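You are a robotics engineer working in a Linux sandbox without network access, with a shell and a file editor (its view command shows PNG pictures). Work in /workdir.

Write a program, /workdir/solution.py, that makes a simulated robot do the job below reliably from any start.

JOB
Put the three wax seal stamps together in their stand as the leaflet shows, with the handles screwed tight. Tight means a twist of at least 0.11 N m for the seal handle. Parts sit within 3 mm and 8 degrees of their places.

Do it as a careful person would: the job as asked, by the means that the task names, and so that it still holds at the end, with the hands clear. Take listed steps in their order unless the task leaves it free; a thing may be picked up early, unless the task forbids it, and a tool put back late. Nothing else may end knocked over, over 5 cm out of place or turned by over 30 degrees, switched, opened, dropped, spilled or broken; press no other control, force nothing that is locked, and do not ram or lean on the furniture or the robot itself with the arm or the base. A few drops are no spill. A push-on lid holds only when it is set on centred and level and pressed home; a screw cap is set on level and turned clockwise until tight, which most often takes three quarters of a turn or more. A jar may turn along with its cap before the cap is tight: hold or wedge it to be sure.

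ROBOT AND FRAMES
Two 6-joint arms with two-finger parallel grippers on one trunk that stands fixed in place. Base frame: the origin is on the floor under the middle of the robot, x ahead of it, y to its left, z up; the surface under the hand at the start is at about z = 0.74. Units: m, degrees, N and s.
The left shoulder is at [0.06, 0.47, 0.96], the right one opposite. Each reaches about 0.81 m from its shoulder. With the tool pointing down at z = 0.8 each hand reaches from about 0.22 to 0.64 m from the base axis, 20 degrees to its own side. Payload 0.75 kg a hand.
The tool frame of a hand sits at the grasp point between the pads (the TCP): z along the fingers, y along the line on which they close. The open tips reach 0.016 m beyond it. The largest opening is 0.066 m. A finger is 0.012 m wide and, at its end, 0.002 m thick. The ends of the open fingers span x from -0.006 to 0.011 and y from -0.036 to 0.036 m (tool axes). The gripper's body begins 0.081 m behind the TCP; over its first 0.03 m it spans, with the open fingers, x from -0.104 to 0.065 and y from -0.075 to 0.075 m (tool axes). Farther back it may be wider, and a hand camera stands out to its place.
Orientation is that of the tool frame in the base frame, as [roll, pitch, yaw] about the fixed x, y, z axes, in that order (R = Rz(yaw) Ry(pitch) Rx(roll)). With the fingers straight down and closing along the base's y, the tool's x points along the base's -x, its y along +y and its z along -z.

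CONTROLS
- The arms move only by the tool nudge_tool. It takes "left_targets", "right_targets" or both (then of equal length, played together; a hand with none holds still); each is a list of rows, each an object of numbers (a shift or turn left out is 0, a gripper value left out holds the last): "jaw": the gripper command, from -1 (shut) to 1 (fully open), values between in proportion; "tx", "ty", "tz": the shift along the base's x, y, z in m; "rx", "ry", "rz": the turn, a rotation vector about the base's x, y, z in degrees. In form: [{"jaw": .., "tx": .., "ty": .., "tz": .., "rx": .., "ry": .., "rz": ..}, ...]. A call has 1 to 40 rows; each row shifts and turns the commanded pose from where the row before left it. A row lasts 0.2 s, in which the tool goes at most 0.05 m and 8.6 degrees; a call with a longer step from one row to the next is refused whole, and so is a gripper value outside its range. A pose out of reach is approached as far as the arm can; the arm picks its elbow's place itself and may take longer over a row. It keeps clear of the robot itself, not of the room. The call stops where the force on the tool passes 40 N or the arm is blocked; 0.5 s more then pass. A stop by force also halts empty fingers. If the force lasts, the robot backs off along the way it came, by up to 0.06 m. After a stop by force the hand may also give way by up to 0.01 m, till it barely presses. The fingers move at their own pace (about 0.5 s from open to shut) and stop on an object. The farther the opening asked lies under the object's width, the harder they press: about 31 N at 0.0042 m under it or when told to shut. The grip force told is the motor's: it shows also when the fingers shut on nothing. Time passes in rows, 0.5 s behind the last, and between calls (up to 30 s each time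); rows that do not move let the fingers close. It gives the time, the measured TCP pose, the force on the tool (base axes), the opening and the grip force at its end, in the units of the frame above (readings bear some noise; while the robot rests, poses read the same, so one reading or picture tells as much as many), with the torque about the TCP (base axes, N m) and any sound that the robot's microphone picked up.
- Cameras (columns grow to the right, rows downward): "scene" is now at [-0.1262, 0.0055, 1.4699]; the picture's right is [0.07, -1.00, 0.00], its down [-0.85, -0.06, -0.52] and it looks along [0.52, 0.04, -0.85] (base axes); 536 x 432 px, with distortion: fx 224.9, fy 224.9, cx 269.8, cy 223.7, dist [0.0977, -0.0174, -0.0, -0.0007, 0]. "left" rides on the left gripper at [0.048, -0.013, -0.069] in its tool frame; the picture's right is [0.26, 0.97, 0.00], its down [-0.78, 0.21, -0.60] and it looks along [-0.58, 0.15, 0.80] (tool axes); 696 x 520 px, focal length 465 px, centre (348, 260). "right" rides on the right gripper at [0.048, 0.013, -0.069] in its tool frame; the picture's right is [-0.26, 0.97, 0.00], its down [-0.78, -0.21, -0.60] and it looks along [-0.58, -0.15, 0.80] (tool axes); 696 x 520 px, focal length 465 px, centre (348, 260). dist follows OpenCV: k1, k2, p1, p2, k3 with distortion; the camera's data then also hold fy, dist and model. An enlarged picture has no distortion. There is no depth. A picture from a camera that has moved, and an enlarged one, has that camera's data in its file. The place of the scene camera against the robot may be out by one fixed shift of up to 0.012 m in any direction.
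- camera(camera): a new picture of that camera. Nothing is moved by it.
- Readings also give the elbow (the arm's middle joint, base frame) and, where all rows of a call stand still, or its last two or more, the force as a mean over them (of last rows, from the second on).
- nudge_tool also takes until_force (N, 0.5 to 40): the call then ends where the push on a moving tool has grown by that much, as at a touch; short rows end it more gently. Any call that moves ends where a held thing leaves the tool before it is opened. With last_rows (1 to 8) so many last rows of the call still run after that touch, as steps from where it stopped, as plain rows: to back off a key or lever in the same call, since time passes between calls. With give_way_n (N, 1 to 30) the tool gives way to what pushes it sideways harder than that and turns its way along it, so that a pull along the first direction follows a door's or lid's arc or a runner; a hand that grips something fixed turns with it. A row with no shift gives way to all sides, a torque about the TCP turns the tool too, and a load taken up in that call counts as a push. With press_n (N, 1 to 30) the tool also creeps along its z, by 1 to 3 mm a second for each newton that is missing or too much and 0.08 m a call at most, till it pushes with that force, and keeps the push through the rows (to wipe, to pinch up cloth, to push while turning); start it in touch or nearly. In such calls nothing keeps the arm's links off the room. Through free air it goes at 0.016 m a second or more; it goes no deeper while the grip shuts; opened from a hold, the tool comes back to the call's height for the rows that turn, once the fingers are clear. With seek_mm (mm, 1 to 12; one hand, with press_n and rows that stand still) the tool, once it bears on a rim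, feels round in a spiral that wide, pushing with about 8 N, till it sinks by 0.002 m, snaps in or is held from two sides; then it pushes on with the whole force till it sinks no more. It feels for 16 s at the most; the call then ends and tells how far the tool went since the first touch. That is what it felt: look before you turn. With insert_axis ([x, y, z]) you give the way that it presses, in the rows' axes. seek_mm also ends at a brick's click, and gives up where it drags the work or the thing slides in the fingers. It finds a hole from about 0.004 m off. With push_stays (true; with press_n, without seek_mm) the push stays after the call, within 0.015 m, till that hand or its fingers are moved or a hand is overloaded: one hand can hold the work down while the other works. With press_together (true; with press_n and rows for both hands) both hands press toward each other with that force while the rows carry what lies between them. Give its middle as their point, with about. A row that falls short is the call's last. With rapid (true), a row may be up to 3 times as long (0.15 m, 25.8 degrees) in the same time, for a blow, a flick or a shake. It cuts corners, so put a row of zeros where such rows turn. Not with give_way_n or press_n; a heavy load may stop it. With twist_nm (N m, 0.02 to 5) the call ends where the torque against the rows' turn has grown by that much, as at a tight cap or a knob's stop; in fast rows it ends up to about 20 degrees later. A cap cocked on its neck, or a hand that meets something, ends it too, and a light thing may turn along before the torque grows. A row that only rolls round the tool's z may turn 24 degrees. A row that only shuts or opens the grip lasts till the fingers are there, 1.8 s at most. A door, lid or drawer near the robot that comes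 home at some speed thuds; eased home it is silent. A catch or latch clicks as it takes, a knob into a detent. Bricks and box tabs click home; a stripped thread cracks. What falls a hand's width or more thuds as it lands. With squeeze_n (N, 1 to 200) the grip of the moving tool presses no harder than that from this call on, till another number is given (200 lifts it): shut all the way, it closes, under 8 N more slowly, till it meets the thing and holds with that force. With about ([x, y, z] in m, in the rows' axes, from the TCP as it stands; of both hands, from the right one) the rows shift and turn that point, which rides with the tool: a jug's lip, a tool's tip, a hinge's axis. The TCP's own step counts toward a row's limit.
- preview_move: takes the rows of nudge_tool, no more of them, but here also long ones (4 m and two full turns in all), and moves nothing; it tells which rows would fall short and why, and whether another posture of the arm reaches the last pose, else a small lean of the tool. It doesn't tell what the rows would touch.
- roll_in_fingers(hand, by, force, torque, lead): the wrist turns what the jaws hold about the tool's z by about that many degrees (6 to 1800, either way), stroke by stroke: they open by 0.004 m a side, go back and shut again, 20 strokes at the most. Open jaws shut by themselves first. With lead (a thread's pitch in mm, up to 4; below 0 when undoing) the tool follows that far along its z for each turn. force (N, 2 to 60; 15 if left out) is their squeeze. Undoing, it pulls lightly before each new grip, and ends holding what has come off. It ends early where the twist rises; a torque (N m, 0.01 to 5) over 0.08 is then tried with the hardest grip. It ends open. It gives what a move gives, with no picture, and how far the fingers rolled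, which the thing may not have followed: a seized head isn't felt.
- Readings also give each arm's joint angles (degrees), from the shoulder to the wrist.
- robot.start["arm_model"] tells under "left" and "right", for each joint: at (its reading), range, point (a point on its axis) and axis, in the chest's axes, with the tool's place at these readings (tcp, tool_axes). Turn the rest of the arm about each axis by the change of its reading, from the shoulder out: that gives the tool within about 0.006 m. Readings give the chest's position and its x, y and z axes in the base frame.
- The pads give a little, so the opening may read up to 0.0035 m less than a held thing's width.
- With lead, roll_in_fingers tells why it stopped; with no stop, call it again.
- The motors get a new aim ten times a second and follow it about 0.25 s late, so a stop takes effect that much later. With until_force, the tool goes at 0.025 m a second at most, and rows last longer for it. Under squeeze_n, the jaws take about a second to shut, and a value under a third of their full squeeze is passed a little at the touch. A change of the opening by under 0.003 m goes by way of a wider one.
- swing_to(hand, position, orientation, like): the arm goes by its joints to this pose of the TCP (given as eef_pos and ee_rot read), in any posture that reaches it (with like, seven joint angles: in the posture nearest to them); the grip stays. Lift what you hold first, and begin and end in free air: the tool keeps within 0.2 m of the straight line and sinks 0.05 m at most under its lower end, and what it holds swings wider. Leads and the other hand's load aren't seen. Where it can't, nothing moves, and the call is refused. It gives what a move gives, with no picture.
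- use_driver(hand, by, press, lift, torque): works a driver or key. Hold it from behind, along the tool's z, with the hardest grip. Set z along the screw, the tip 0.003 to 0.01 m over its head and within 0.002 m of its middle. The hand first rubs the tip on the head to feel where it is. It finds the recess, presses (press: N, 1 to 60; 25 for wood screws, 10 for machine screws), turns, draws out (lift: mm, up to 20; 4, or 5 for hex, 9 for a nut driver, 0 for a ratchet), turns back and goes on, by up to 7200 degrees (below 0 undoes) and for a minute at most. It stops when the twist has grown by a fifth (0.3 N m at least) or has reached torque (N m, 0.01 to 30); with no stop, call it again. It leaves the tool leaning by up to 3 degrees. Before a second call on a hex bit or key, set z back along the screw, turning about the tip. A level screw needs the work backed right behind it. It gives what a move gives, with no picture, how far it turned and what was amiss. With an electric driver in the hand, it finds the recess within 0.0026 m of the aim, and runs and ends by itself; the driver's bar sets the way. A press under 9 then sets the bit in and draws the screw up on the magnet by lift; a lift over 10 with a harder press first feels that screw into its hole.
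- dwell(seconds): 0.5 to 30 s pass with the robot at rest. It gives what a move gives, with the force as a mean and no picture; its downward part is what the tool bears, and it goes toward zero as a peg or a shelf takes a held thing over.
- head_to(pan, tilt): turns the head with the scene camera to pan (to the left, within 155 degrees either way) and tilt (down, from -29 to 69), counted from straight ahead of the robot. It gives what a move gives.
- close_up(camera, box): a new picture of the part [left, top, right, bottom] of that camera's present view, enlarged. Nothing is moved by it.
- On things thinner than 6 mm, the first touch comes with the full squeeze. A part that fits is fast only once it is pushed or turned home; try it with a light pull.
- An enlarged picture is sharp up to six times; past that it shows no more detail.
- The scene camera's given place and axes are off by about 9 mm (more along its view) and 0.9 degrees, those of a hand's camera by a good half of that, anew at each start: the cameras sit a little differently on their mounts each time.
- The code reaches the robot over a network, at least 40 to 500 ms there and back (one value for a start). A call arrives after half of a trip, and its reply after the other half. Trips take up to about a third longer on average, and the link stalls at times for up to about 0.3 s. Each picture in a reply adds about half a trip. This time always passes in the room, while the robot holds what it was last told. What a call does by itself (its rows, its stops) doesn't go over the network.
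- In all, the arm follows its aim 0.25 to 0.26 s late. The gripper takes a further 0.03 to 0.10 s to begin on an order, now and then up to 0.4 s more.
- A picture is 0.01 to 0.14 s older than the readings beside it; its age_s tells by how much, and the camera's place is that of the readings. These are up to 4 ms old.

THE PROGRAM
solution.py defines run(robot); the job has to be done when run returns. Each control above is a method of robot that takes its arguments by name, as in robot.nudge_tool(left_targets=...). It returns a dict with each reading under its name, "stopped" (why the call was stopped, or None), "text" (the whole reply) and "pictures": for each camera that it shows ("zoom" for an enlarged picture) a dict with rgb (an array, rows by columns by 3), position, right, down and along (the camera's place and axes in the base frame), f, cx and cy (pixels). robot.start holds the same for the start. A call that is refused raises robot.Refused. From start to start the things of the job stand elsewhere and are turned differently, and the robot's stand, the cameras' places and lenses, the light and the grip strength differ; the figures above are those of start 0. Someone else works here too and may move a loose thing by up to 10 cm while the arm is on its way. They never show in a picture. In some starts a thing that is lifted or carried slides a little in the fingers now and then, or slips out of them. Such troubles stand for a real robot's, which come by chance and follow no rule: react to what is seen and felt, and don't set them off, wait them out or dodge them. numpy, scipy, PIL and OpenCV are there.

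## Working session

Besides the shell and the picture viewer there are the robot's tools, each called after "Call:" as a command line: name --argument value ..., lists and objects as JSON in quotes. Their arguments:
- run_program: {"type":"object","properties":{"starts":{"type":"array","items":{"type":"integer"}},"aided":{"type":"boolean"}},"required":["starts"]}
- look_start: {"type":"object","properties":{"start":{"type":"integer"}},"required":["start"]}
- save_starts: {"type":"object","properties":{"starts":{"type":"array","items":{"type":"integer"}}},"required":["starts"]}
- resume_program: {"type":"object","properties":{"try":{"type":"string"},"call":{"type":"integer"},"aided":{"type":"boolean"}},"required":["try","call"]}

Start 0 reads:
time: 0.0
left_eef_pos: [0.377, 0.1808, 0.9943]
left_ee_rot: [179.6, -0.5, 179.9]
left_wrist_force: [0.8, -0.8, 0.4]
left_torque: [0.06, 0.02, -0.02]
left_gripper_width: 0.066
left_grip_force: 0.1
left_joint angles: [42.4, 14.8, 0.0, 83.0, 0.0, 82.9, 42.2]
left_elbow: [0.1589, 0.379, 1.2348]
right_eef_pos: [0.2694, -0.1077, 1.0666]
right_ee_rot: [-179.4, -0.3, -179.9]
right_wrist_force: [-0.7, 1.0, 0.7]
right_torque: [0.03, 0.0, -0.01]
right_gripper_width: 0.066
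right_grip_force: 0.1
right_joint angles: [60.0, 12.3, 0.0, 72.7, 0.0, 95.7, 59.9]
right_elbow: [0.1209, -0.364, 1.2399]
chest position: [0.0001, 0.0001, 0.9602]
chest axes: [[1.0, 0.0, 0.0], [0.0, 1.0, 0.0], [0.0, 0.0, 1.0]]
head pan, tilt: [3.9, 58.7]
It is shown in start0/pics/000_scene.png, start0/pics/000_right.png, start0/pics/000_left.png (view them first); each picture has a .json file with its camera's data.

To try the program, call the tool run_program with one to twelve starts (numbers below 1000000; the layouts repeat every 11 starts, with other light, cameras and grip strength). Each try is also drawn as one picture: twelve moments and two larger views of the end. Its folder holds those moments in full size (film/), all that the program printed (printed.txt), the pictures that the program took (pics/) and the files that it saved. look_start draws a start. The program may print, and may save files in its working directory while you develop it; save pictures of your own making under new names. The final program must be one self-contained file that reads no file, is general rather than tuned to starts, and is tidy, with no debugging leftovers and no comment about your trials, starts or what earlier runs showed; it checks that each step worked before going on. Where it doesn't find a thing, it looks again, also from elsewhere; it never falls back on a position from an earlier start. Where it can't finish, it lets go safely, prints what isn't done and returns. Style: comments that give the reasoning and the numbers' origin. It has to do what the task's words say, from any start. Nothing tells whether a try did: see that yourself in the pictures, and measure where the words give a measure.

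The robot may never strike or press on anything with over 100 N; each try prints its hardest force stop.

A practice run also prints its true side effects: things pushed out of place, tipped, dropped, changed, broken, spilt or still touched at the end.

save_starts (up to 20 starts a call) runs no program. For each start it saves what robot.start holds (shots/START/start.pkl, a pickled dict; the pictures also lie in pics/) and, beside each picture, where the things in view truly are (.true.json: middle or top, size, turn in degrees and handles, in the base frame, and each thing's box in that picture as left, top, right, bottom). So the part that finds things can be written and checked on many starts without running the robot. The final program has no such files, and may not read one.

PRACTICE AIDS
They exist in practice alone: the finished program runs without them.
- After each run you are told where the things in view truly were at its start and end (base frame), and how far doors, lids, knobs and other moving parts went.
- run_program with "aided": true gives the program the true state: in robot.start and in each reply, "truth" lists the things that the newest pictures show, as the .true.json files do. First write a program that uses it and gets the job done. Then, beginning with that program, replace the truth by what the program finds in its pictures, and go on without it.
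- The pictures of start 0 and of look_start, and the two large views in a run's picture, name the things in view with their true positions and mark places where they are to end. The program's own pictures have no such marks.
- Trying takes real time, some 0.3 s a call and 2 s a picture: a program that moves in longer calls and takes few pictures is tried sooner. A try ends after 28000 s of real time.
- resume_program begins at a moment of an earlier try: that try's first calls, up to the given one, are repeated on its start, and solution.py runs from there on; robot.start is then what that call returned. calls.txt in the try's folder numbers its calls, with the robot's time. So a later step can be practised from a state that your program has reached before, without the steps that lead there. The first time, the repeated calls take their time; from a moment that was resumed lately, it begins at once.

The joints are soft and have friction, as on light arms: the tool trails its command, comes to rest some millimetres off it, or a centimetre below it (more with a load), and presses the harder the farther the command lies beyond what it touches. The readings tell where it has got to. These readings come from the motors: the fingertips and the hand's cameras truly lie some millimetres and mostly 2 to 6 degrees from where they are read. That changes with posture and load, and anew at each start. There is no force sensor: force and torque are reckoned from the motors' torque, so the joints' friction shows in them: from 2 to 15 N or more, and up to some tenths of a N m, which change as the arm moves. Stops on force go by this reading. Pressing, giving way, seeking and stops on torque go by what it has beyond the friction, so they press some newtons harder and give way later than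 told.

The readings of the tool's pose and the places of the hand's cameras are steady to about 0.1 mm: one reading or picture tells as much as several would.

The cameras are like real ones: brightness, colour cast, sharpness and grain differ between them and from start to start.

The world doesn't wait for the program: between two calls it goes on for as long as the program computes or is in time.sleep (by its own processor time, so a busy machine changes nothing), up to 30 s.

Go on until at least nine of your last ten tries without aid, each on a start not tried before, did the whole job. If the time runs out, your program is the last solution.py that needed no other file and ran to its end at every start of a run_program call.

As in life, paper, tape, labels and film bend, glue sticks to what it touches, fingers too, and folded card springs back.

```bash
cd /workdir; ls -laR . | head -50; cat start0/pics/*.json; nproc; free -g; python3 -V; pip list 2>/dev/null
```

```text
.:
total 16
drwxr-xr-x  4 agent agent 4096 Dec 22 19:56 .
drwxr-xr-x 22 root  root  4096 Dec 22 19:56 ..
drwxr-xr-x  2 agent agent 4096 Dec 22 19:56 pics
drwxr-xr-x  3 agent agent 4096 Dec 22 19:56 start0

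./pics:
total 8
drwxr-xr-x 2 agent agent 4096 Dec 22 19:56 .
drwxr-xr-x 4 agent agent 4096 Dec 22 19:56 ..

./start0:
total 12
drwxr-xr-x 3 agent agent 4096 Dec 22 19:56 .
drwxr-xr-x 4 agent agent 4096 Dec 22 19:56 ..
drwxr-xr-x 2 agent agent 4096 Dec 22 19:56 pics

./start0/pics:
total 1168
drwxr-xr-x 2 agent agent   4096 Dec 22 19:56 .
drwxr-xr-x 3 agent agent   4096 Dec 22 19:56 ..
-rw-r--r-- 1 agent agent    193 Jan  1  1970 000_left.json
-rw-r--r-- 1 agent agent 418672 Jan  1  1970 000_left.png
-rw-r--r-- 1 agent agent    199 Jan  1  1970 000_right.json
-rw-r--r-- 1 agent agent 418988 Jan  1  1970 000_right.png
-rw-r--r-- 1 agent agent    276 Jan  1  1970 000_scene.json
-rw-r--r-- 1 agent agent 328736 Jan  1  1970 000_scene.png
{"position": [0.33, 0.1666, 1.0642], "right": [-0.2575, 0.9663, 0.0093], "down": [0.7803, 0.2023, 0.5918], "along": [0.57, 0.1596, -0.806], "f": 465.1, "cx": 348.0, "cy": 260.0, "age_s": 0.039}{"position": [0.2226, -0.095, 1.1361], "right": [0.2517, 0.9677, -0.0128], "down": [0.7797, -0.1949, 0.595], "along": [0.5733, -0.1597, -0.8036], "f": 465.1, "cx": 348.0, "cy": 260.0, "age_s": 0.046}{"position": [-0.1262, 0.0055, 1.4699], "right": [0.0676, -0.9977, 0.0], "down": [-0.8529, -0.0578, -0.5188], "along": [0.5177, 0.0351, -0.8549], "f": 224.9, "cx": 269.8, "cy": 223.7, "fy": 224.9, "dist": [0.0977, -0.0174, -0.0, -0.0007, 0], "model": "radial", "age_s": 0.014}2
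               total        used        free      shared  buff/cache   available
Mem:               3           0           3           0           0           3
Swap:              0           0           0
Python 3.13.15
```

View /workdir/start0/pics/000_scene.png

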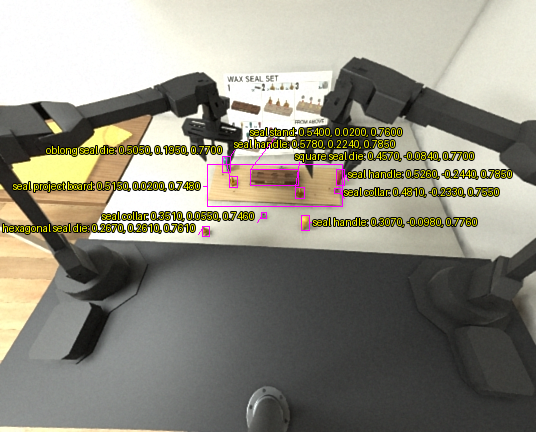

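View /workdir/start0/pics/000_right.png

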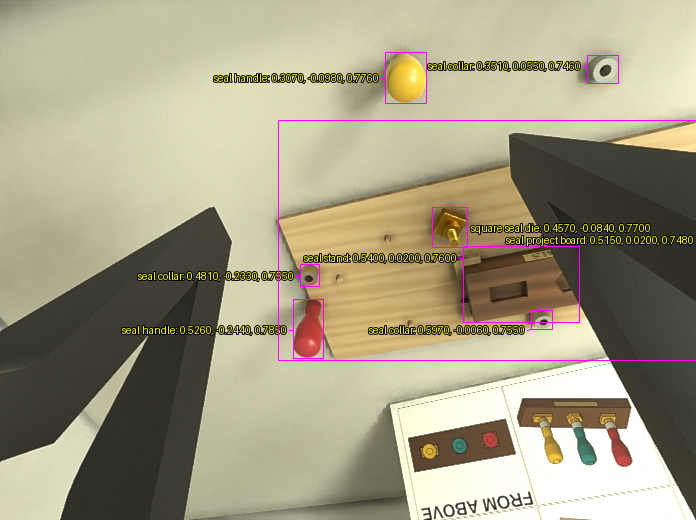

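View /workdir/start0/pics/000_left.png

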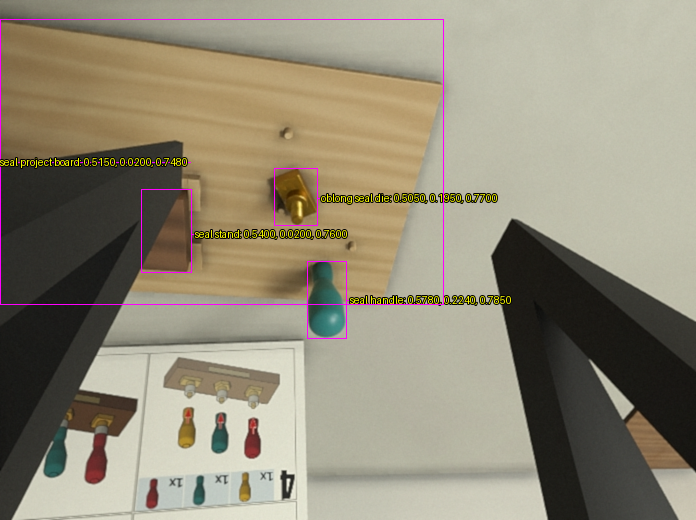

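Call:
save_starts --starts '[0,1,2,3,4,5,6,7,8,9,10,11,12,13,14,15,16,17,18,19]'

```text
shots/0: start.pkl, pics/000_scene.true.json, pics/000_right.true.json, pics/000_left.true.json
shots/1: start.pkl, pics/000_scene.true.json, pics/000_right.true.json, pics/000_left.true.json
shots/2: start.pkl, pics/000_scene.true.json, pics/000_right.true.json, pics/000_left.true.json
shots/3: start.pkl, pics/000_scene.true.json, pics/000_right.true.json, pics/000_left.true.json
shots/4: start.pkl, pics/000_scene.true.json, pics/000_right.true.json, pics/000_left.true.json
shots/5: start.pkl, pics/000_scene.true.json, pics/000_right.true.json, pics/000_left.true.json
shots/6: start.pkl, pics/000_scene.true.json, pics/000_right.true.json, pics/000_left.true.json
shots/7: start.pkl, pics/000_scene.true.json, pics/000_right.true.json, pics/000_left.true.json
shots/8: start.pkl, pics/000_scene.true.json, pics/000_right.true.json, pics/000_left.true.json
shots/9: start.pkl, pics/000_scene.true.json, pics/000_right.true.json, pics/000_left.true.json
shots/10: start.pkl, pics/000_scene.true.json, pics/000_right.true.json, pics/000_left.true.json
shots/11: start.pkl, pics/000_scene.true.json, pics/000_right.true.json, pics/000_left.true.json
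shots/12: start.pkl, pics/000_scene.true.json, pics/000_right.true.json, pics/000_left.true.json
shots/13: start.pkl, pics/000_scene.true.json, pics/000_right.true.json, pics/000_left.true.json
shots/14: start.pkl, pics/000_scene.true.json, pics/000_right.true.json, pics/000_left.true.json
shots/15: start.pkl, pics/000_scene.true.json, pics/000_right.true.json, pics/000_left.true.json
shots/16: start.pkl, pics/000_scene.true.json, pics/000_right.true.json, pics/000_left.true.json
shots/17: start.pkl, pics/000_scene.true.json, pics/000_right.true.json, pics/000_left.true.json
shots/18: start.pkl, pics/000_scene.true.json, pics/000_right.true.json, pics/000_left.true.json
shots/19: start.pkl, pics/000_scene.true.json, pics/000_right.true.json, pics/000_left.true.json
```

Call:
look_start --start 1

```text
time: 0.0
left_eef_pos: [0.3729, 0.1893, 1.0057]
left_ee_rot: [179.5, -0.5, 179.9]
left_wrist_force: [0.7, -0.1, 0.9]
left_torque: [0.02, 0.01, -0.01]
left_gripper_width: 0.0661
left_grip_force: 0.1
left_joint angles: [41.9, 12.8, 0.0, 83.6, 0.0, 84.3, 41.8]
left_elbow: [0.1531, 0.3871, 1.2388]
right_eef_pos: [0.3283, -0.1329, 1.0367]
right_ee_rot: [-179.4, -0.4, -180.0]
right_wrist_force: [-0.2, -0.2, 1.4]
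right_torque: [0.02, -0.03, -0.04]
right_gripper_width: 0.0661
right_grip_force: 0.1
right_joint angles: [51.5, 14.7, 0.0, 75.1, 0.0, 91.0, 51.4]
right_elbow: [0.1431, -0.3659, 1.2349]
chest position: [-0.0001, 0.0, 0.96]
chest axes: [[1.0, 0.0, 0.0], [0.0, 1.0, 0.0], [0.0, 0.0, 1.0]]
head pan, tilt: [18.2, 52.4]
pictures: runs/002_start1/pics/000_scene.png, runs/002_start1/pics/000_right.png, runs/002_start1/pics/000_left.png
```

```bash
cd /workdir; ls shots/0 shots/0/pics; cat shots/0/pics/000_scene.true.json; echo; cat shots/0/pics/000_right.true.json; python3 -c "
import pickle
s=pickle.load(open('shots/0/start.pkl','rb'))
for k,v in s.items():
    if k!='pictures': print(k, ':', v)
for k,v in s['pictures'].items(): print(k,{a:(b if a!='rgb' else b.shape) for a,b in v.items()})
"; python3 -c "import cv2,scipy,numpy,PIL; print(cv2.__version__,scipy.__version__,numpy.__version__,PIL.__version__)"; python3 -c "import matplotlib"; python3 -c "import sklearn"; python3 -c "import torch"; which gcc g++ cc
```

```text
shots/0:
pics
start.pkl

shots/0/pics:
000_left.json
000_left.png
000_left.true.json
000_right.json
000_right.png
000_right.true.json
000_scene.json
000_scene.png
000_scene.true.json
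{"time_s": 0.0, "things": [{"name": "square seal die", "centre": [0.457, -0.084, 0.77], "size": [0.024, 0.024, 0.042], "yaw": -126.0, "tilt": 0, "foot_top_z": [0.749, 0.791], "box": [295, 187, 304, 198]}, {"name": "seal collar", "centre": [0.597, -0.006, 0.755], "size": [0.018, 0.018, 0.013], "yaw": 13.0, "tilt": 0, "foot_top_z": [0.749, 0.762]}, {"name": "hexagonal seal die", "centre": [0.267, 0.261, 0.761], "size": [0.03, 0.026, 0.042], "yaw": 69.0, "tilt": 0, "foot_top_z": [0.74, 0.782], "box": [202, 226, 209, 236]}, {"name": "seal collar", "centre": [0.351, 0.055, 0.746], "size": [0.018, 0.018, 0.013], "yaw": -98.0, "tilt": 0, "foot_top_z": [0.74, 0.753], "box": [261, 212, 266, 218]}, {"name": "oblong seal die", "centre": [0.505, 0.195, 0.77], "size": [0.034, 0.019, 0.042], "yaw": 31.0, "tilt": 0, "foot_top_z": [0.749, 0.791], "box": [229, 176, 237, 187]}, {"name": "seal collar", "centre": [0.481, -0.233, 0.755], "size": [0.018, 0.018, 0.013], "yaw": -68.0, "tilt": 0, "foot_top_z": [0.749, 0.762], "box": [334, 188, 340, 193]}, {"name": "seal handle", "centre": [0.526, -0.244, 0.785], "size": [0.028, 0.027, 0.072], "yaw": -120.0, "tilt": 0, "foot_top_z": [0.749, 0.821], "box": [336, 169, 344, 185]}, {"name": "seal handle", "centre": [0.578, 0.224, 0.785], "size": [0.028, 0.027, 0.072], "yaw": 124.0, "tilt": 0, "foot_top_z": [0.749, 0.821], "box": [222, 156, 230, 172]}, {"name": "seal handle", "centre": [0.307, -0.098, 0.776], "size": [0.028, 0.027, 0.072], "yaw": -71.0, "tilt": 0, "foot_top_z": [0.74, 0.812], "box": [301, 215, 309, 230]}, {"name": "seal stand", "centre": [0.54, 0.02, 0.76], "size": [0.196, 0.064, 0.022], "yaw": -90.0, "tilt": 0, "foot_top_z": [0.749, 0.771], "box": [250, 169, 298, 185]}, {"name": "seal project board", "centre": [0.515, 0.02, 0.748], "size":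 [0.53, 0.2, 0.017], "yaw": -90.0, "tilt": 0, "foot_top_z": [0.74, 0.757], "box": [207, 164, 342, 206]}]}
{"time_s": 0.0, "things": [{"name": "square seal die", "centre": [0.457, -0.084, 0.77], "size": [0.024, 0.024, 0.042], "yaw": -126.0, "tilt": 0, "foot_top_z": [0.749, 0.791], "box": [432, 207, 467, 247]}, {"name": "seal collar", "centre": [0.597, -0.006, 0.755], "size": [0.018, 0.018, 0.013], "yaw": 13.0, "tilt": 0, "foot_top_z": [0.749, 0.762], "box": [531, 310, 552, 329]}, {"name": "hexagonal seal die", "centre": [0.267, 0.261, 0.761], "size": [0.03, 0.026, 0.042], "yaw": 69.0, "tilt": 0, "foot_top_z": [0.74, 0.782]}, {"name": "seal collar", "centre": [0.351, 0.055, 0.746], "size": [0.018, 0.018, 0.013], "yaw": -98.0, "tilt": 0, "foot_top_z": [0.74, 0.753], "box": [587, 55, 618, 83]}, {"name": "oblong seal die", "centre": [0.505, 0.195, 0.77], "size": [0.034, 0.019, 0.042], "yaw": 31.0, "tilt": 0, "foot_top_z": [0.749, 0.791]}, {"name": "seal collar", "centre": [0.481, -0.233, 0.755], "size": [0.018, 0.018, 0.013], "yaw": -68.0, "tilt": 0, "foot_top_z": [0.749, 0.762], "box": [300, 264, 319, 286]}, {"name": "seal handle", "centre": [0.526, -0.244, 0.785], "size": [0.028, 0.027, 0.072], "yaw": -120.0, "tilt": 0, "foot_top_z": [0.749, 0.821], "box": [293, 299, 323, 358]}, {"name": "seal handle", "centre": [0.578, 0.224, 0.785], "size": [0.028, 0.027, 0.072], "yaw": 124.0, "tilt": 0, "foot_top_z": [0.749, 0.821]}, {"name": "seal handle", "centre": [0.307, -0.098, 0.776], "size": [0.028, 0.027, 0.072], "yaw": -71.0, "tilt": 0, "foot_top_z": [0.74, 0.812], "box": [385, 52, 426, 103]}, {"name": "seal stand", "centre": [0.54, 0.02, 0.76], "size": [0.196, 0.064, 0.022], "yaw": -90.0, "tilt": 0, "foot_top_z": [0.749, 0.771], "box": [463, 246, 579, 322]}, {"name": "seal project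 board", "centre": [0.515, 0.02, 0.748], "size": [0.53, 0.2, 0.017], "yaw": -90.0, "tilt": 0, "foot_top_z": [0.74, 0.757], "box": [278, 120, 696, 360]}]}stopped : None
text : time: 0.0
left_eef_pos: [0.377, 0.1808, 0.9943]
left_ee_rot: [179.6, -0.5, 179.9]
left_wrist_force: [0.8, -0.8, 0.4]
left_torque: [0.06, 0.02, -0.02]
left_gripper_width: 0.066
left_grip_force: 0.1
left_joint angles: [42.4, 14.8, 0.0, 83.0, 0.0, 82.9, 42.2]
left_elbow: [0.1589, 0.379, 1.2348]
right_eef_pos: [0.2694, -0.1077, 1.0666]
right_ee_rot: [-179.4, -0.3, -179.9]
right_wrist_force: [-0.7, 1.0, 0.7]
right_torque: [0.03, 0.0, -0.01]
right_gripper_width: 0.066
right_grip_force: 0.1
right_joint angles: [60.0, 12.3, 0.0, 72.7, 0.0, 95.7, 59.9]
right_elbow: [0.1209, -0.364, 1.2399]
chest position: [0.0001, 0.0001, 0.9602]
chest axes: [[1.0, 0.0, 0.0], [0.0, 1.0, 0.0], [0.0, 0.0, 1.0]]
head pan, tilt: [3.9, 58.7]
time : 0.0
left_eef_pos : [0.377, 0.1808, 0.9943]
left_ee_rot : [179.6, -0.5, 179.9]
left_wrist_force : [0.8, -0.8, 0.4]
left_torque : [0.06, 0.02, -0.02]
left_gripper_width : 0.066
left_grip_force : 0.1
left_joint angles : [42.4, 14.8, 0.0, 83.0, 0.0, 82.9, 42.2]
left_elbow : [0.1589, 0.379, 1.2348]
right_eef_pos : [0.2694, -0.1077, 1.0666]
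right_ee_rot : [-179.4, -0.3, -179.9]
right_wrist_force : [-0.7, 1.0, 0.7]
right_torque : [0.03, 0.0, -0.01]
right_gripper_width : 0.066
right_grip_force : 0.1
right_joint angles : [60.0, 12.3, 0.0, 72.7, 0.0, 95.7, 59.9]
right_elbow : [0.1209, -0.364, 1.2399]
chest position : [0.0001, 0.0001, 0.9602]
chest axes : [[1.0, 0.0, 0.0], [0.0, 1.0, 0.0], [0.0, 0.0, 1.0]]
head pan, tilt : [3.9, 58.7]
arm_model : {'left': {'at': [42.37, 14.84, 0.0, 82.96, 0.04, 82.9, 42.25], 'range': [[-175.0, 175.0], [-104.0, 70.0], [0.0, 0.0], [2.0, 178.0], [-175.0, 175.0], [-105.0, 126.0], [-175.0, 175.0]], 'point': [[0.06, 0.47, -0.048], [0.06, 0.47, 0.0], [0.06, 0.47, 0.0], [0.1593, 0.3794, 0.2747], [0.3057, 0.2459, 0.2476], [0.3789, 0.1791, 0.234], [0.3779, 0.1799, 0.1293]], 'axis': [[0.0, 0.0, -1.0], [0.6739, 0.7388, 0.0], [0.0, 0.0, 0.0], [0.6739, 0.7388, 0.0], [-0.732, 0.6677, 0.1358], [0.6738, 0.7389, -0.0008], [0.0096, -0.0077, 0.9999]], 'slides': [False, False, False, False, False, False, False], 'tcp': [0.3771, 0.1807, 0.0343], 'tool_axes': [[-1.0, 0.0012, 0.0088], [0.0013, 1.0, 0.0077], [-0.0088, 0.0077, -0.9999]]}, 'right': {'at': [59.99, 12.31, 0.0, 72.74, 0.0, 95.69, 59.86], 'range': [[-175.0, 175.0], [-104.0, 70.0], [0.0, 0.0], [2.0, 178.0], [-175.0, 175.0], [-105.0, 126.0], [-175.0, 175.0]], 'point': [[0.06, -0.47, -0.0481], [0.06, -0.47, 0.0], [0.06, -0.47, 0.0], [0.1211, -0.3642, 0.2804], [0.2208, -0.1917, 0.2977], [0.2706, -0.1054, 0.3063], [0.2699, -0.1066, 0.2016]], 'axis': [[0.0, 0.0, 1.0], [-0.8659, 0.5002, 0.0], [0.0, 0.0, 0.0], [-0.8659, 0.5002, 0.0], [0.4984, 0.8627, 0.0863], [-0.8659, 0.5002, 0.0001], [-0.0065, -0.0112, -0.9999]], 'slides': [False, False, False, False, False, False, False], 'tcp': [0.2694, -0.1077, 0.1066], 'tool_axes': [[-1.0, -0.0014, 0.0058], [-0.0015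, 0.9999, -0.0112], [-0.0057, -0.0112, -0.9999]]}}
scene {'position': array([-0.1262,  0.0055,  1.4699]), 'right': array([ 0.0676, -0.9977,  0.    ]), 'down': array([-0.8529, -0.0578, -0.5188]), 'along': array([ 0.5177,  0.0351, -0.8549]), 'f': 224.9, 'cx': 269.8, 'cy': 223.7, 'fy': 224.9, 'dist': array([ 0.0977, -0.0174, -0.    , -0.0007,  0.    ]), 'model': 'radial', 'age_s': 0.014, 'rgb': (432, 536, 3)}
right {'position': array([ 0.2226, -0.095 ,  1.1361]), 'right': array([ 0.2517,  0.9677, -0.0128]), 'down': array([ 0.7797, -0.1949,  0.595 ]), 'along': array([ 0.5733, -0.1597, -0.8036]), 'f': 465.1, 'cx': 348.0, 'cy': 260.0, 'age_s': 0.046, 'rgb': (520, 696, 3)}
left {'position': array([0.33  , 0.1666, 1.0642]), 'right': array([-0.2575,  0.9663,  0.0093]), 'down': array([0.7803, 0.2023, 0.5918]), 'along': array([ 0.57  ,  0.1596, -0.806 ]), 'f': 465.1, 'cx': 348.0, 'cy': 260.0, 'age_s': 0.039, 'rgb': (520, 696, 3)}
4.12.0 1.16.1 2.3.5 12.3.0Traceback (most recent call last):
  File "<string>", line 1, in <module>
    import matplotlib
ModuleNotFoundError: No module named 'matplotlib'
Traceback (most recent call last):
  File "<string>", line 1, in <module>
    import sklearn
ModuleNotFoundError: No module named 'sklearn'
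Traceback (most recent call last):
  File "<string>", line 1, in <module>
    import torch
ModuleNotFoundError: No module named 'torch'
which: no gcc in (/usr/local/sbin:/usr/local/bin:/usr/sbin:/usr/bin:/sbin:/bin)
which: no g++ in (/usr/local/sbin:/usr/local/bin:/usr/sbin:/usr/bin:/sbin:/bin)
which: no cc in (/usr/local/sbin:/usr/local/bin:/usr/sbin:/usr/bin:/sbin:/bin)
```

View /workdir/runs/002_start1/pics/000_scene.png

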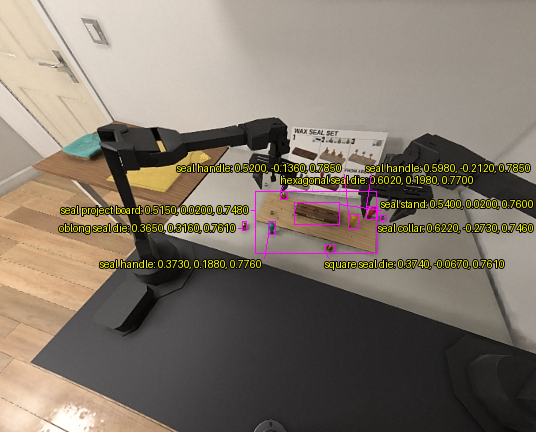

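```bash
cd /workdir; python3 -c "
import json,pickle
for s in range(20):
    d={}
    for c in ['scene','left','right']:
        for t in json.load(open(f'shots/{s}/pics/000_{c}.true.json'))['things']:
            d[(t['name'],tuple(t['centre']))]=t
    st=pickle.load(open(f'shots/{s}/start.pkl','rb'))
    print('START',s, st['left_eef_pos'],st['right_eef_pos'],st['head pan, tilt'], st['chest position'])
    if s<13:
      for k in sorted(d):
        t=d[k]; print('   ',t['name'],t['centre'],t['size'],t['yaw'],t['tilt'],{a:b for a,b in t.items() if a not in ('name','centre','size','yaw','tilt','box','foot_top_z')} or '')
"
python3 - <<'E'
import pickle, numpy as np
from PIL import Image
ims=[pickle.load(open(f'/workdir/shots/{s}/start.pkl','rb'))['pictures']['scene']['rgb'] for s in range(12)]
Image.fromarray(np.vstack([np.hstack(ims[i*4:i*4+4]) for i in range(3)])).save('/workdir/pics/m_scene.png')
E
```

```text
START 0 [0.377, 0.1808, 0.9943] [0.2694, -0.1077, 1.0666] [3.9, 58.7] [0.0001, 0.0001, 0.9602]
    hexagonal seal die [0.267, 0.261, 0.761] [0.03, 0.026, 0.042] 69.0 0 
    oblong seal die [0.505, 0.195, 0.77] [0.034, 0.019, 0.042] 31.0 0 
    seal collar [0.351, 0.055, 0.746] [0.018, 0.018, 0.013] -98.0 0 
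    seal collar [0.481, -0.233, 0.755] [0.018, 0.018, 0.013] -68.0 0 
    seal collar [0.597, -0.006, 0.755] [0.018, 0.018, 0.013] 13.0 0 
    seal handle [0.307, -0.098, 0.776] [0.028, 0.027, 0.072] -71.0 0 
    seal handle [0.526, -0.244, 0.785] [0.028, 0.027, 0.072] -120.0 0 
    seal handle [0.578, 0.224, 0.785] [0.028, 0.027, 0.072] 124.0 0 
    seal project board [0.515, 0.02, 0.748] [0.53, 0.2, 0.017] -90.0 0 
    seal stand [0.54, 0.02, 0.76] [0.196, 0.064, 0.022] -90.0 0 
    square seal die [0.457, -0.084, 0.77] [0.024, 0.024, 0.042] -126.0 0 
START 1 [0.3729, 0.1893, 1.0057] [0.3283, -0.1329, 1.0367] [18.2, 52.4] [-0.0001, 0.0, 0.96]
    hexagonal seal die [0.602, 0.198, 0.77] [0.03, 0.026, 0.042] 109.0 0 
    oblong seal die [0.365, 0.316, 0.761] [0.034, 0.019, 0.042] 23.0 0 
    seal collar [0.478, 0.22, 0.755] [0.018, 0.018, 0.013] 77.0 0 
    seal collar [0.622, -0.273, 0.746] [0.018, 0.018, 0.013] 40.0 0 
    seal collar [0.667, 0.317, 0.746] [0.018, 0.018, 0.013] -123.0 0 
    seal handle [0.373, 0.188, 0.776] [0.028, 0.027, 0.072] -17.0 0 
    seal handle [0.52, -0.136, 0.785] [0.028, 0.027, 0.072] 78.0 0 
    seal handle [0.598, -0.212, 0.785] [0.028, 0.027, 0.072] -34.0 0 
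    seal project board [0.515, 0.02, 0.748] [0.53, 0.2, 0.017] -90.0 0 
    seal stand [0.54, 0.02, 0.76] [0.196, 0.064, 0.022] -90.0 0 
    square seal die [0.374, -0.067, 0.761] [0.024, 0.024, 0.042] -110.0 0 
START 2 [0.452, 0.2783, 0.9918] [0.344, -0.0836, 0.9962] [-3.1, 53.6] [-0.0, -0.0, 0.96]
    hexagonal seal die [0.58, 0.274, 0.77] [0.03, 0.026, 0.042] 142.0 0 
    oblong seal die [0.345, 0.102, 0.761] [0.034, 0.019, 0.042] 65.0 0 
    seal collar [0.384, 0.237, 0.746] [0.018, 0.018, 0.013] 91.0 0 
    seal collar [0.439, -0.243, 0.755] [0.018, 0.018, 0.013] 130.0 0 
    seal collar [0.481, -0.114, 0.755] [0.018, 0.018, 0.013] -114.0 0 
    seal handle [0.315, 0.266, 0.776] [0.028, 0.027, 0.072] 136.0 0 
    seal handle [0.378, -0.062, 0.753] [0.028, 0.027, 0.072] 84.0 87 
    seal handle [0.452, 0.16, 0.785] [0.028, 0.027, 0.072] 116.0 0 
    seal project board [0.515, 0.02, 0.748] [0.53, 0.2, 0.017] -90.0 0 
    seal stand [0.54, 0.02, 0.76] [0.196, 0.064, 0.022] -90.0 0 
    square seal die [0.549, -0.187, 0.77] [0.024, 0.024, 0.042] -33.0 0 
START 3 [0.341, 0.0953, 1.0133] [0.3711, -0.1922, 1.025] [13.5, 59.8] [-0.0001, -0.0001, 0.9599]
    hexagonal seal die [0.565, -0.248, 0.77] [0.03, 0.026, 0.042] 43.0 0 
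    oblong seal die [0.488, 0.232, 0.77] [0.034, 0.019, 0.042] -146.0 0 
    seal collar [0.447, 0.098, 0.748] [0.018, 0.018, 0.013] 89.0 90 
    seal collar [0.479, 0.038, 0.755] [0.018, 0.018, 0.013] 15.0 0 
    seal collar [0.661, 0.12, 0.755] [0.018, 0.018, 0.013] 162.0 0 
    seal handle [0.383, 0.001, 0.776] [0.028, 0.027, 0.072] 29.0 0 
    seal handle [0.548, 0.269, 0.776] [0.028, 0.027, 0.072] -19.0 0 
    seal handle [0.695, -0.19, 0.755] [0.028, 0.027, 0.072] 95.0 95 
    seal project board [0.565, -0.03, 0.748] [0.53, 0.2, 0.017] -90.0 0 
    seal stand [0.59, -0.03, 0.76] [0.196, 0.064, 0.022] -90.0 0 
    square seal die [0.62, -0.265, 0.77] [0.024, 0.024, 0.042] 174.0 0 
START 4 [0.3314, 0.1245, 0.9972] [0.3827, -0.1682, 0.9654] [1.9, 57.7] [-0.0001, 0.0, 0.9598]
    hexagonal seal die [0.631, -0.16, 0.765] [0.03, 0.026, 0.042] -112.0 25 
    oblong seal die [0.59, 0.185, 0.77] [0.034, 0.019, 0.042] 74.0 0 
    seal collar [0.383, 0.066, 0.746] [0.018, 0.018, 0.013] -170.0 0 
    seal collar [0.438, 0.26, 0.755] [0.018, 0.018, 0.013] 54.0 0 
    seal collar [0.508, -0.132, 0.755] [0.018, 0.018, 0.013] 17.0 0 
    seal handle [0.305, -0.149, 0.776] [0.028, 0.027, 0.072] -104.0 0 
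    seal handle [0.354, 0.202, 0.776] [0.028, 0.027, 0.072] 101.0 0 
    seal handle [0.535, -0.281, 0.754] [0.028, 0.027, 0.072] -3.0 90 
    seal project board [0.515, 0.02, 0.748] [0.53, 0.2, 0.017] -90.0 0 
    seal stand [0.54, 0.02, 0.76] [0.196, 0.064, 0.022] -90.0 0 
    square seal die [0.476, 0.341, 0.761] [0.024, 0.024, 0.042] -168.0 0 
START 5 [0.3171, 0.1581, 1.0415] [0.3244, -0.1417, 1.0293] [-0.1, 60.1] [0.0, 0.0, 0.9599]
    hexagonal seal die [0.51, 0.369, 0.761] [0.03, 0.026, 0.042] -175.0 0 
    oblong seal die [0.337, 0.117, 0.761] [0.034, 0.019, 0.042] -145.0 0 
    seal collar [0.596, 0.319, 0.746] [0.018, 0.018, 0.013] 15.0 0 
    seal collar [0.604, -0.191, 0.755] [0.018, 0.018, 0.013] 53.0 0 
    seal collar [0.628, -0.099, 0.746] [0.018, 0.018, 0.013] 137.0 0 
    seal handle [0.445, -0.281, 0.753] [0.028, 0.027, 0.072] -1.0 83 
    seal handle [0.457, 0.028, 0.785] [0.028, 0.027, 0.072] 5.0 0 
    seal handle [0.523, 0.27, 0.785] [0.028, 0.027, 0.072] 101.0 0 
    seal project board [0.515, 0.02, 0.748] [0.53, 0.2, 0.017] -90.0 0 
    seal stand [0.54, 0.02, 0.76] [0.196, 0.064, 0.022] -90.0 0 
    square seal die [0.612, -0.237, 0.77] [0.024, 0.024, 0.042] -47.0 0 
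START 6 [0.337, 0.1109, 1.0259] [0.3246, -0.142, 1.0215] [5.9, 61.7] [-0.0, -0.0001, 0.96]
    hexagonal seal die [0.356, -0.123, 0.761] [0.03, 0.026, 0.042] -100.0 0 
    oblong seal die [0.369, -0.011, 0.761] [0.034, 0.019, 0.042] 115.0 0 
    seal collar [0.384, -0.196, 0.746] [0.018, 0.018, 0.013] 180.0 0 
    seal collar [0.532, -0.129, 0.755] [0.018, 0.018, 0.013] -12.0 0 
    seal collar [0.571, 0.212, 0.755] [0.018, 0.018, 0.013] 135.0 0 
    seal handle [0.337, 0.158, 0.776] [0.028, 0.027, 0.072] -169.0 0 
    seal handle [0.47, 0.109, 0.785] [0.028, 0.027, 0.072] -163.0 0 
    seal handle [0.561, -0.234, 0.785] [0.028, 0.027, 0.072] 24.0 0 
    seal project board [0.515, 0.02, 0.748] [0.53, 0.2, 0.017] -90.0 0 
    seal stand [0.54, 0.02, 0.76] [0.196, 0.064, 0.022] -90.0 0 
    square seal die [0.516, 0.219, 0.77] [0.024, 0.024, 0.042] 88.0 0 
START 7 [0.319, 0.1537, 1.0698] [0.2696, -0.1059, 1.0695] [12.6, 51.0] [-0.0001, -0.0, 0.96]
    hexagonal seal die [0.413, 0.273, 0.761] [0.03, 0.026, 0.042] 66.0 0 
    oblong seal die [0.539, 0.211, 0.77] [0.034, 0.019, 0.042] 12.0 0 
    seal collar [0.343, 0.131, 0.746] [0.018, 0.018, 0.013] 43.0 0 
    seal collar [0.417, -0.053, 0.755] [0.018, 0.018, 0.013] -97.0 0 
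    seal collar [0.584, 0.215, 0.755] [0.018, 0.018, 0.013] -1.0 0 
    seal handle [0.345, -0.007, 0.776] [0.028, 0.027, 0.072] -125.0 0 
    seal handle [0.371, -0.184, 0.776] [0.028, 0.027, 0.072] -176.0 0 
    seal handle [0.593, -0.246, 0.785] [0.028, 0.027, 0.072] -30.0 0 
    seal project board [0.515, -0.03, 0.748] [0.53, 0.2, 0.017] -90.0 0 
    seal stand [0.54, -0.03, 0.76] [0.196, 0.064, 0.022] -90.0 0 
    square seal die [0.652, 0.246, 0.761] [0.024, 0.024, 0.042] -9.0 0 
START 8 [0.4009, 0.2155, 1.0028] [0.2725, -0.0988, 1.0596] [-2.4, 51.0] [0.0001, 0.0, 0.9599]
    hexagonal seal die [0.416, -0.178, 0.761] [0.03, 0.026, 0.042] 40.0 0 
    oblong seal die [0.605, 0.33, 0.761] [0.034, 0.019, 0.042] -121.0 0 
    seal collar [0.537, -0.104, 0.755] [0.018, 0.018, 0.013] -111.0 0 
    seal collar [0.58, 0.378, 0.746] [0.018, 0.018, 0.013] -174.0 0 
    seal collar [0.682, 0.12, 0.748] [0.018, 0.018, 0.013] -91.0 90 
    seal handle [0.424, 0.01, 0.776] [0.028, 0.027, 0.072] 61.0 0 
    seal handle [0.504, -0.048, 0.785] [0.028, 0.027, 0.072] -34.0 0 
    seal handle [0.552, -0.174, 0.785] [0.028, 0.027, 0.072] 72.0 0 
    seal project board [0.565, 0.02, 0.748] [0.53, 0.2, 0.017] -90.0 0 
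    seal stand [0.59, 0.02, 0.76] [0.196, 0.064, 0.022] -90.0 0 
    square seal die [0.408, 0.143, 0.761] [0.024, 0.024, 0.042] 114.0 0 
START 9 [0.3241, 0.1423, 1.0285] [0.3718, -0.1919, 1.0088] [7.2, 47.0] [0.0002, -0.0, 0.9599]
    hexagonal seal die [0.57, -0.204, 0.77] [0.03, 0.026, 0.042] -84.0 0 
    oblong seal die [0.498, 0.226, 0.77] [0.034, 0.019, 0.042] -77.0 0 
    seal collar [0.519, 0.284, 0.755] [0.018, 0.018, 0.013] -56.0 0 
    seal collar [0.626, 0.276, 0.748] [0.018, 0.018, 0.013] -92.0 90 
    seal collar [0.641, -0.131, 0.746] [0.018, 0.018, 0.013] 112.0 0 
    seal handle [0.336, 0.004, 0.776] [0.028, 0.027, 0.072] 31.0 0 
    seal handle [0.365, 0.231, 0.776] [0.028, 0.027, 0.072] -146.0 0 
    seal handle [0.367, -0.19, 0.776] [0.028, 0.027, 0.072] -23.0 0 
    seal project board [0.515, 0.02, 0.748] [0.53, 0.2, 0.017] -90.0 0 
    seal stand [0.54, 0.02, 0.76] [0.196, 0.064, 0.022] -90.0 0 
    square seal die [0.422, 0.182, 0.77] [0.024, 0.024, 0.042] 87.0 0 
START 10 [0.3506, 0.0481, 1.0102] [0.3422, -0.2407, 1.0625] [2.0, 40.9] [-0.0002, 0.0001, 0.9601]
    hexagonal seal die [0.606, -0.084, 0.77] [0.03, 0.026, 0.042] 104.0 0 
    oblong seal die [0.416, 0.236, 0.761] [0.034, 0.019, 0.042] -100.0 0 
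    seal collar [0.399, 0.076, 0.748] [0.018, 0.018, 0.013] 87.0 90 
    seal collar [0.542, -0.225, 0.755] [0.018, 0.018, 0.013] -77.0 0 
    seal collar [0.595, 0.153, 0.755] [0.018, 0.018, 0.013] -110.0 0 
    seal handle [0.353, -0.278, 0.776] [0.028, 0.027, 0.072] 11.0 0 
    seal handle [0.521, 0.176, 0.785] [0.028, 0.027, 0.072] -109.0 0 
    seal handle [0.572, -0.281, 0.785] [0.028, 0.027, 0.072] 169.0 0 
    seal project board [0.515, -0.08, 0.748] [0.53, 0.2, 0.017] -90.0 0 
    seal stand [0.54, -0.08, 0.76] [0.196, 0.064, 0.022] -90.0 0 
    square seal die [0.381, -0.197, 0.761] [0.024, 0.024, 0.042] 126.0 0 
START 11 [0.3317, 0.1233, 1.0125] [0.2694, -0.1076, 1.0805] [10.3, 61.7] [-0.0001, 0.0001, 0.96]
    hexagonal seal die [0.267, 0.261, 0.761] [0.03, 0.026, 0.042] 69.0 0 
    oblong seal die [0.505, 0.195, 0.77] [0.034, 0.019, 0.042] 31.0 0 
    seal collar [0.351, 0.055, 0.746] [0.018, 0.018, 0.013] -98.0 0 
    seal collar [0.481, -0.233, 0.755] [0.018, 0.018, 0.013] -68.0 0 
    seal collar [0.597, -0.006, 0.755] [0.018, 0.018, 0.013] 13.0 0 
    seal handle [0.307, -0.098, 0.776] [0.028, 0.027, 0.072] -71.0 0 
    seal handle [0.526, -0.244, 0.785] [0.028, 0.027, 0.072] -120.0 0 
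    seal handle [0.578, 0.224, 0.785] [0.028, 0.027, 0.072] 124.0 0 
    seal project board [0.515, 0.02, 0.748] [0.53, 0.2, 0.017] -90.0 0 
    seal stand [0.54, 0.02, 0.76] [0.196, 0.064, 0.022] -90.0 0 
    square seal die [0.457, -0.084, 0.77] [0.024, 0.024, 0.042] -126.0 0 
START 12 [0.3622, 0.2099, 1.0009] [0.4013, -0.117, 0.9641] [1.6, 55.9] [0.0002, 0.0, 0.9601]
    hexagonal seal die [0.602, 0.198, 0.77] [0.03, 0.026, 0.042] 109.0 0 
    oblong seal die [0.365, 0.316, 0.761] [0.034, 0.019, 0.042] 23.0 0 
    seal collar [0.478, 0.22, 0.755] [0.018, 0.018, 0.013] 77.0 0 
    seal collar [0.622, -0.273, 0.746] [0.018, 0.018, 0.013] 40.0 0 
    seal collar [0.667, 0.317, 0.746] [0.018, 0.018, 0.013] -123.0 0 
    seal handle [0.373, 0.188, 0.776] [0.028, 0.027, 0.072] -17.0 0 
    seal handle [0.52, -0.136, 0.785] [0.028, 0.027, 0.072] 78.0 0 
    seal handle [0.598, -0.212, 0.785] [0.028, 0.027, 0.072] -34.0 0 
    seal project board [0.515, 0.02, 0.748] [0.53, 0.2, 0.017] -90.0 0 
    seal stand [0.54, 0.02, 0.76] [0.196, 0.064, 0.022] -90.0 0 
    square seal die [0.374, -0.067, 0.761] [0.024, 0.024, 0.042] -110.0 0 
    wax seal leaflet [0.786, 0.017, 0.873] [0.42, 0.193, 0.265] -80.0 0 
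START 13 [0.434, 0.2832, 1.0138] [0.3361, -0.1133, 1.0209] [8.7, 50.4] [-0.0, 0.0001, 0.9601]
START 14 [0.2837, 0.0595, 1.0435] [0.3171, -0.1569, 1.0526] [-11.6, 41.5] [-0.0, -0.0, 0.96]
START 15 [0.3362, 0.1112, 1.016] [0.3292, -0.1304, 1.0305] [0.0, 44.7] [-0.0003, -0.0001, 0.9599]
START 16 [0.3727, 0.1902, 1.0281] [0.3136, -0.1647, 1.0706] [-6.6, 54.1] [0.0001, -0.0002, 0.96]
START 17 [0.3201, 0.1536, 1.067] [0.3318, -0.1244, 1.0097] [-7.4, 45.6] [-0.0, -0.0001, 0.9598]
START 18 [0.3218, 0.1474, 1.0023] [0.3289, -0.1295, 0.9868] [-1.9, 43.1] [0.0001, -0.0, 0.9599]
START 19 [0.2643, 0.12, 1.0704] [0.33, -0.1282, 0.9967] [-7.4, 47.8] [0.0001, -0.0001, 0.9601]
```

View /workdir/pics/m_scene.png

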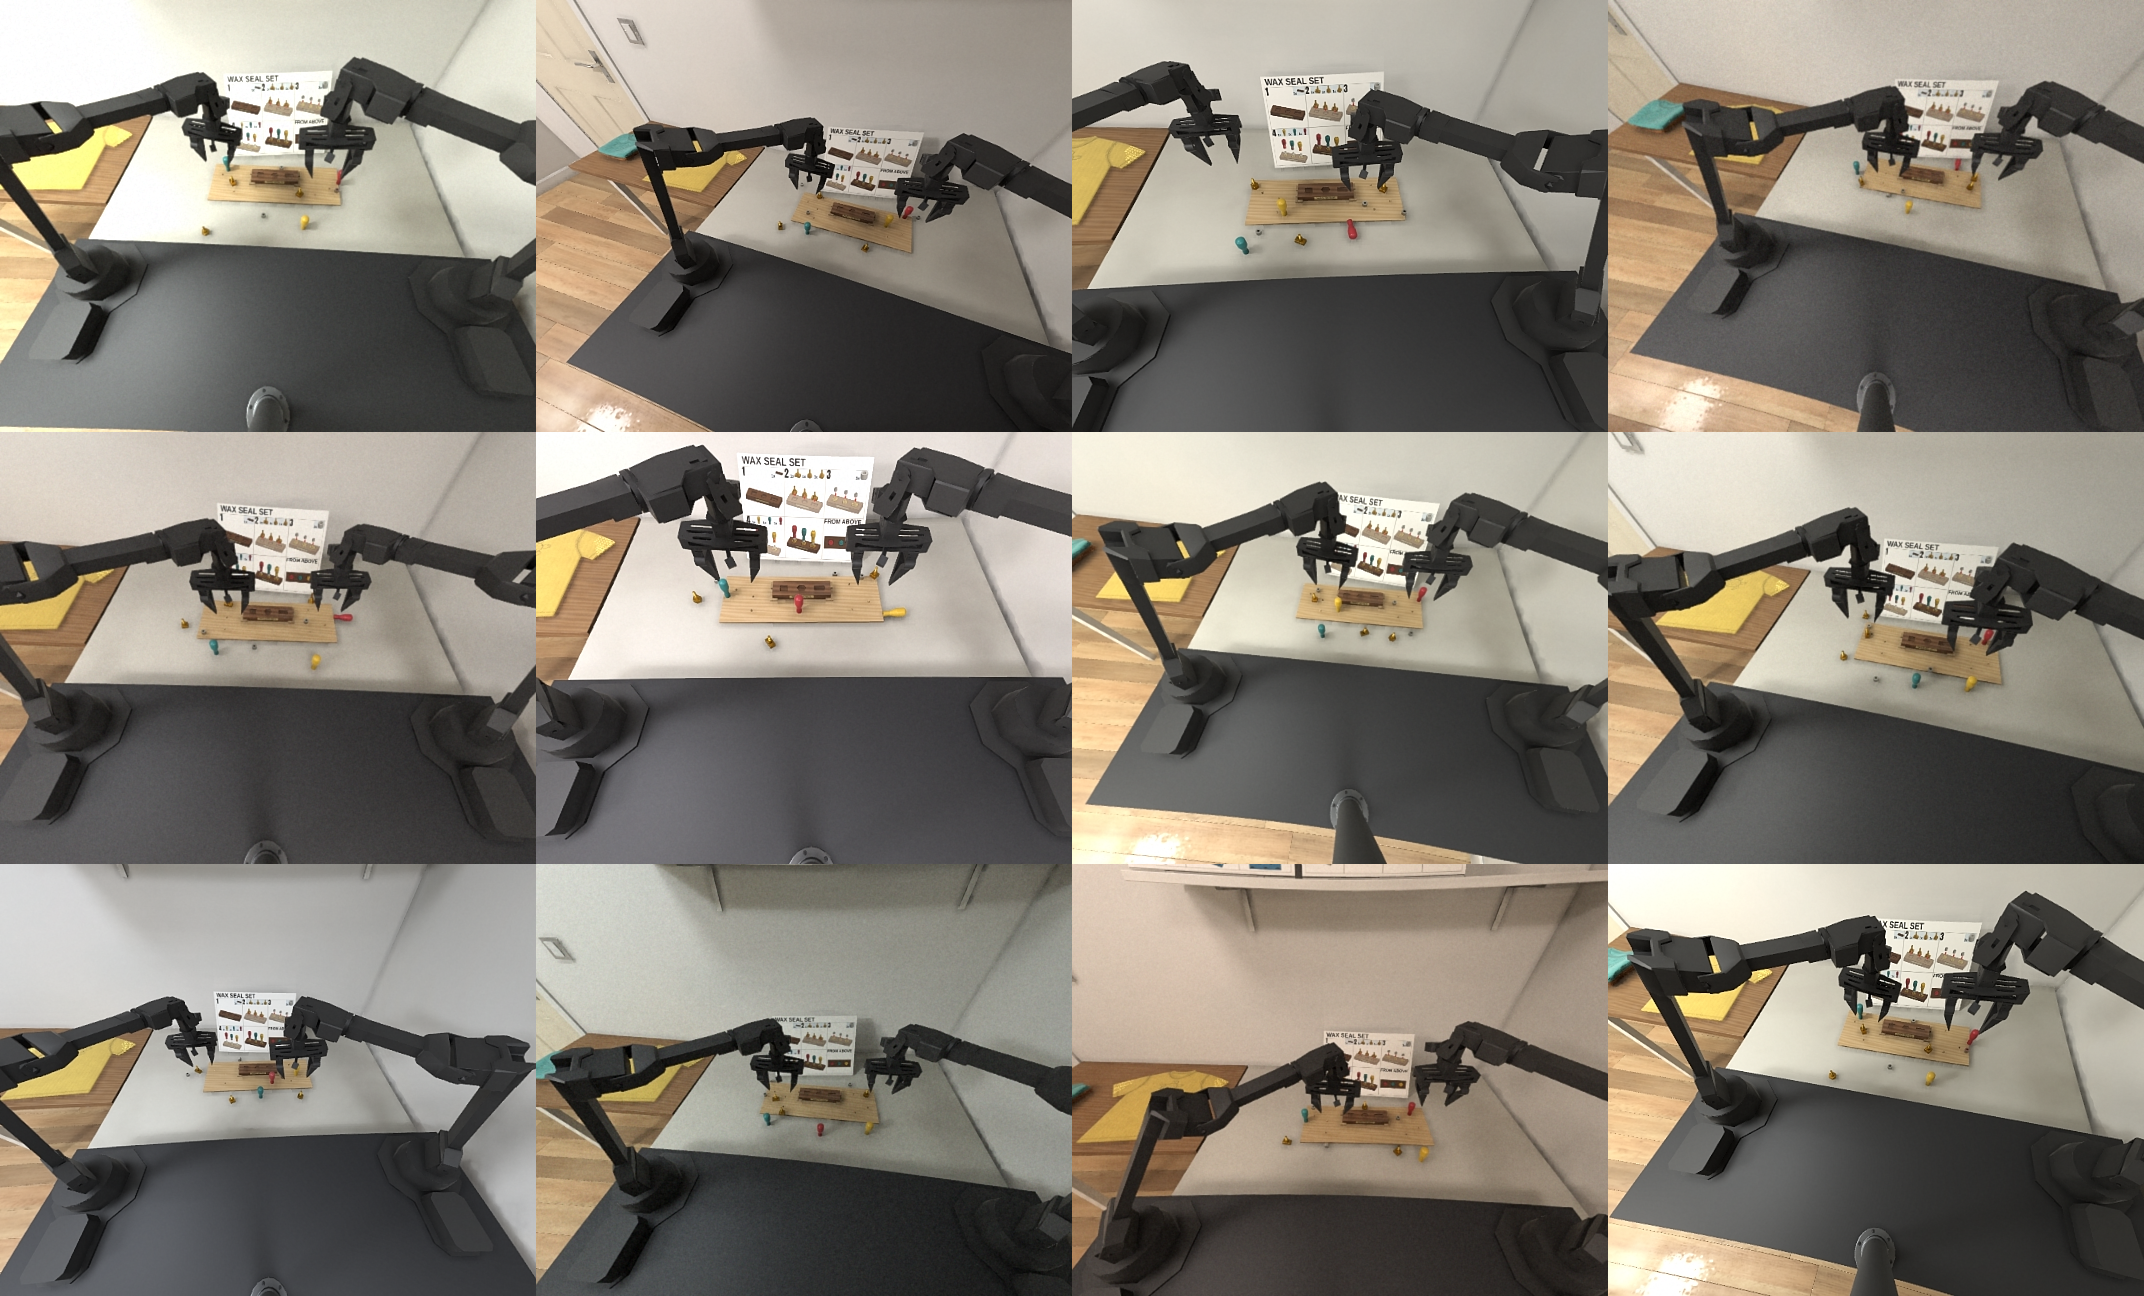

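```bash
cd /workdir; cat > solution.py <<'E'
import numpy as np
from PIL import Image
def run(robot):
    s=robot.start
    r=robot.nudge_tool(left_targets=[{"ty":0.04,"tx":-0.01}]*5,right_targets=[{"ty":-0.045,"tx":0.01}]*5)
    print(r['text']); print(r.keys(), r['pictures'].keys())
    r=robot.head_to(pan=0,tilt=42)
    print(r['text']); print(r.keys(), r['pictures'].keys())
    r=robot.camera(camera='scene')
    print(r['text'])
    p=r['pictures']['scene']
    def pr(X):
        d=np.array(X)-p['position']; z=d@p['along']
        return p['cx']+p['f']*(d@p['right'])/z, p['cy']+p['f']*(d@p['down'])/z
    for X,w in (([0.786,0.017,0.873],65),([0.786,0.1,0.92],30),([0.786,-0.1,0.92],30),([0.76,0.1,0.81],30),([0.76,-0.1,0.81],30),([0.54,0.02,0.76],35),([0.5,0.02,0.75],110)):
        u,v=pr(X)
        r=robot.close_up(camera='scene',box=[int(u-w),int(v-w*0.8),int(u+w),int(v+w*0.8)])
        print(r['text']); print({k:(v if k!='rgb' else v.shape) for k,v in r['pictures']['zoom'].items()})
E
```

```text
(no output)
```

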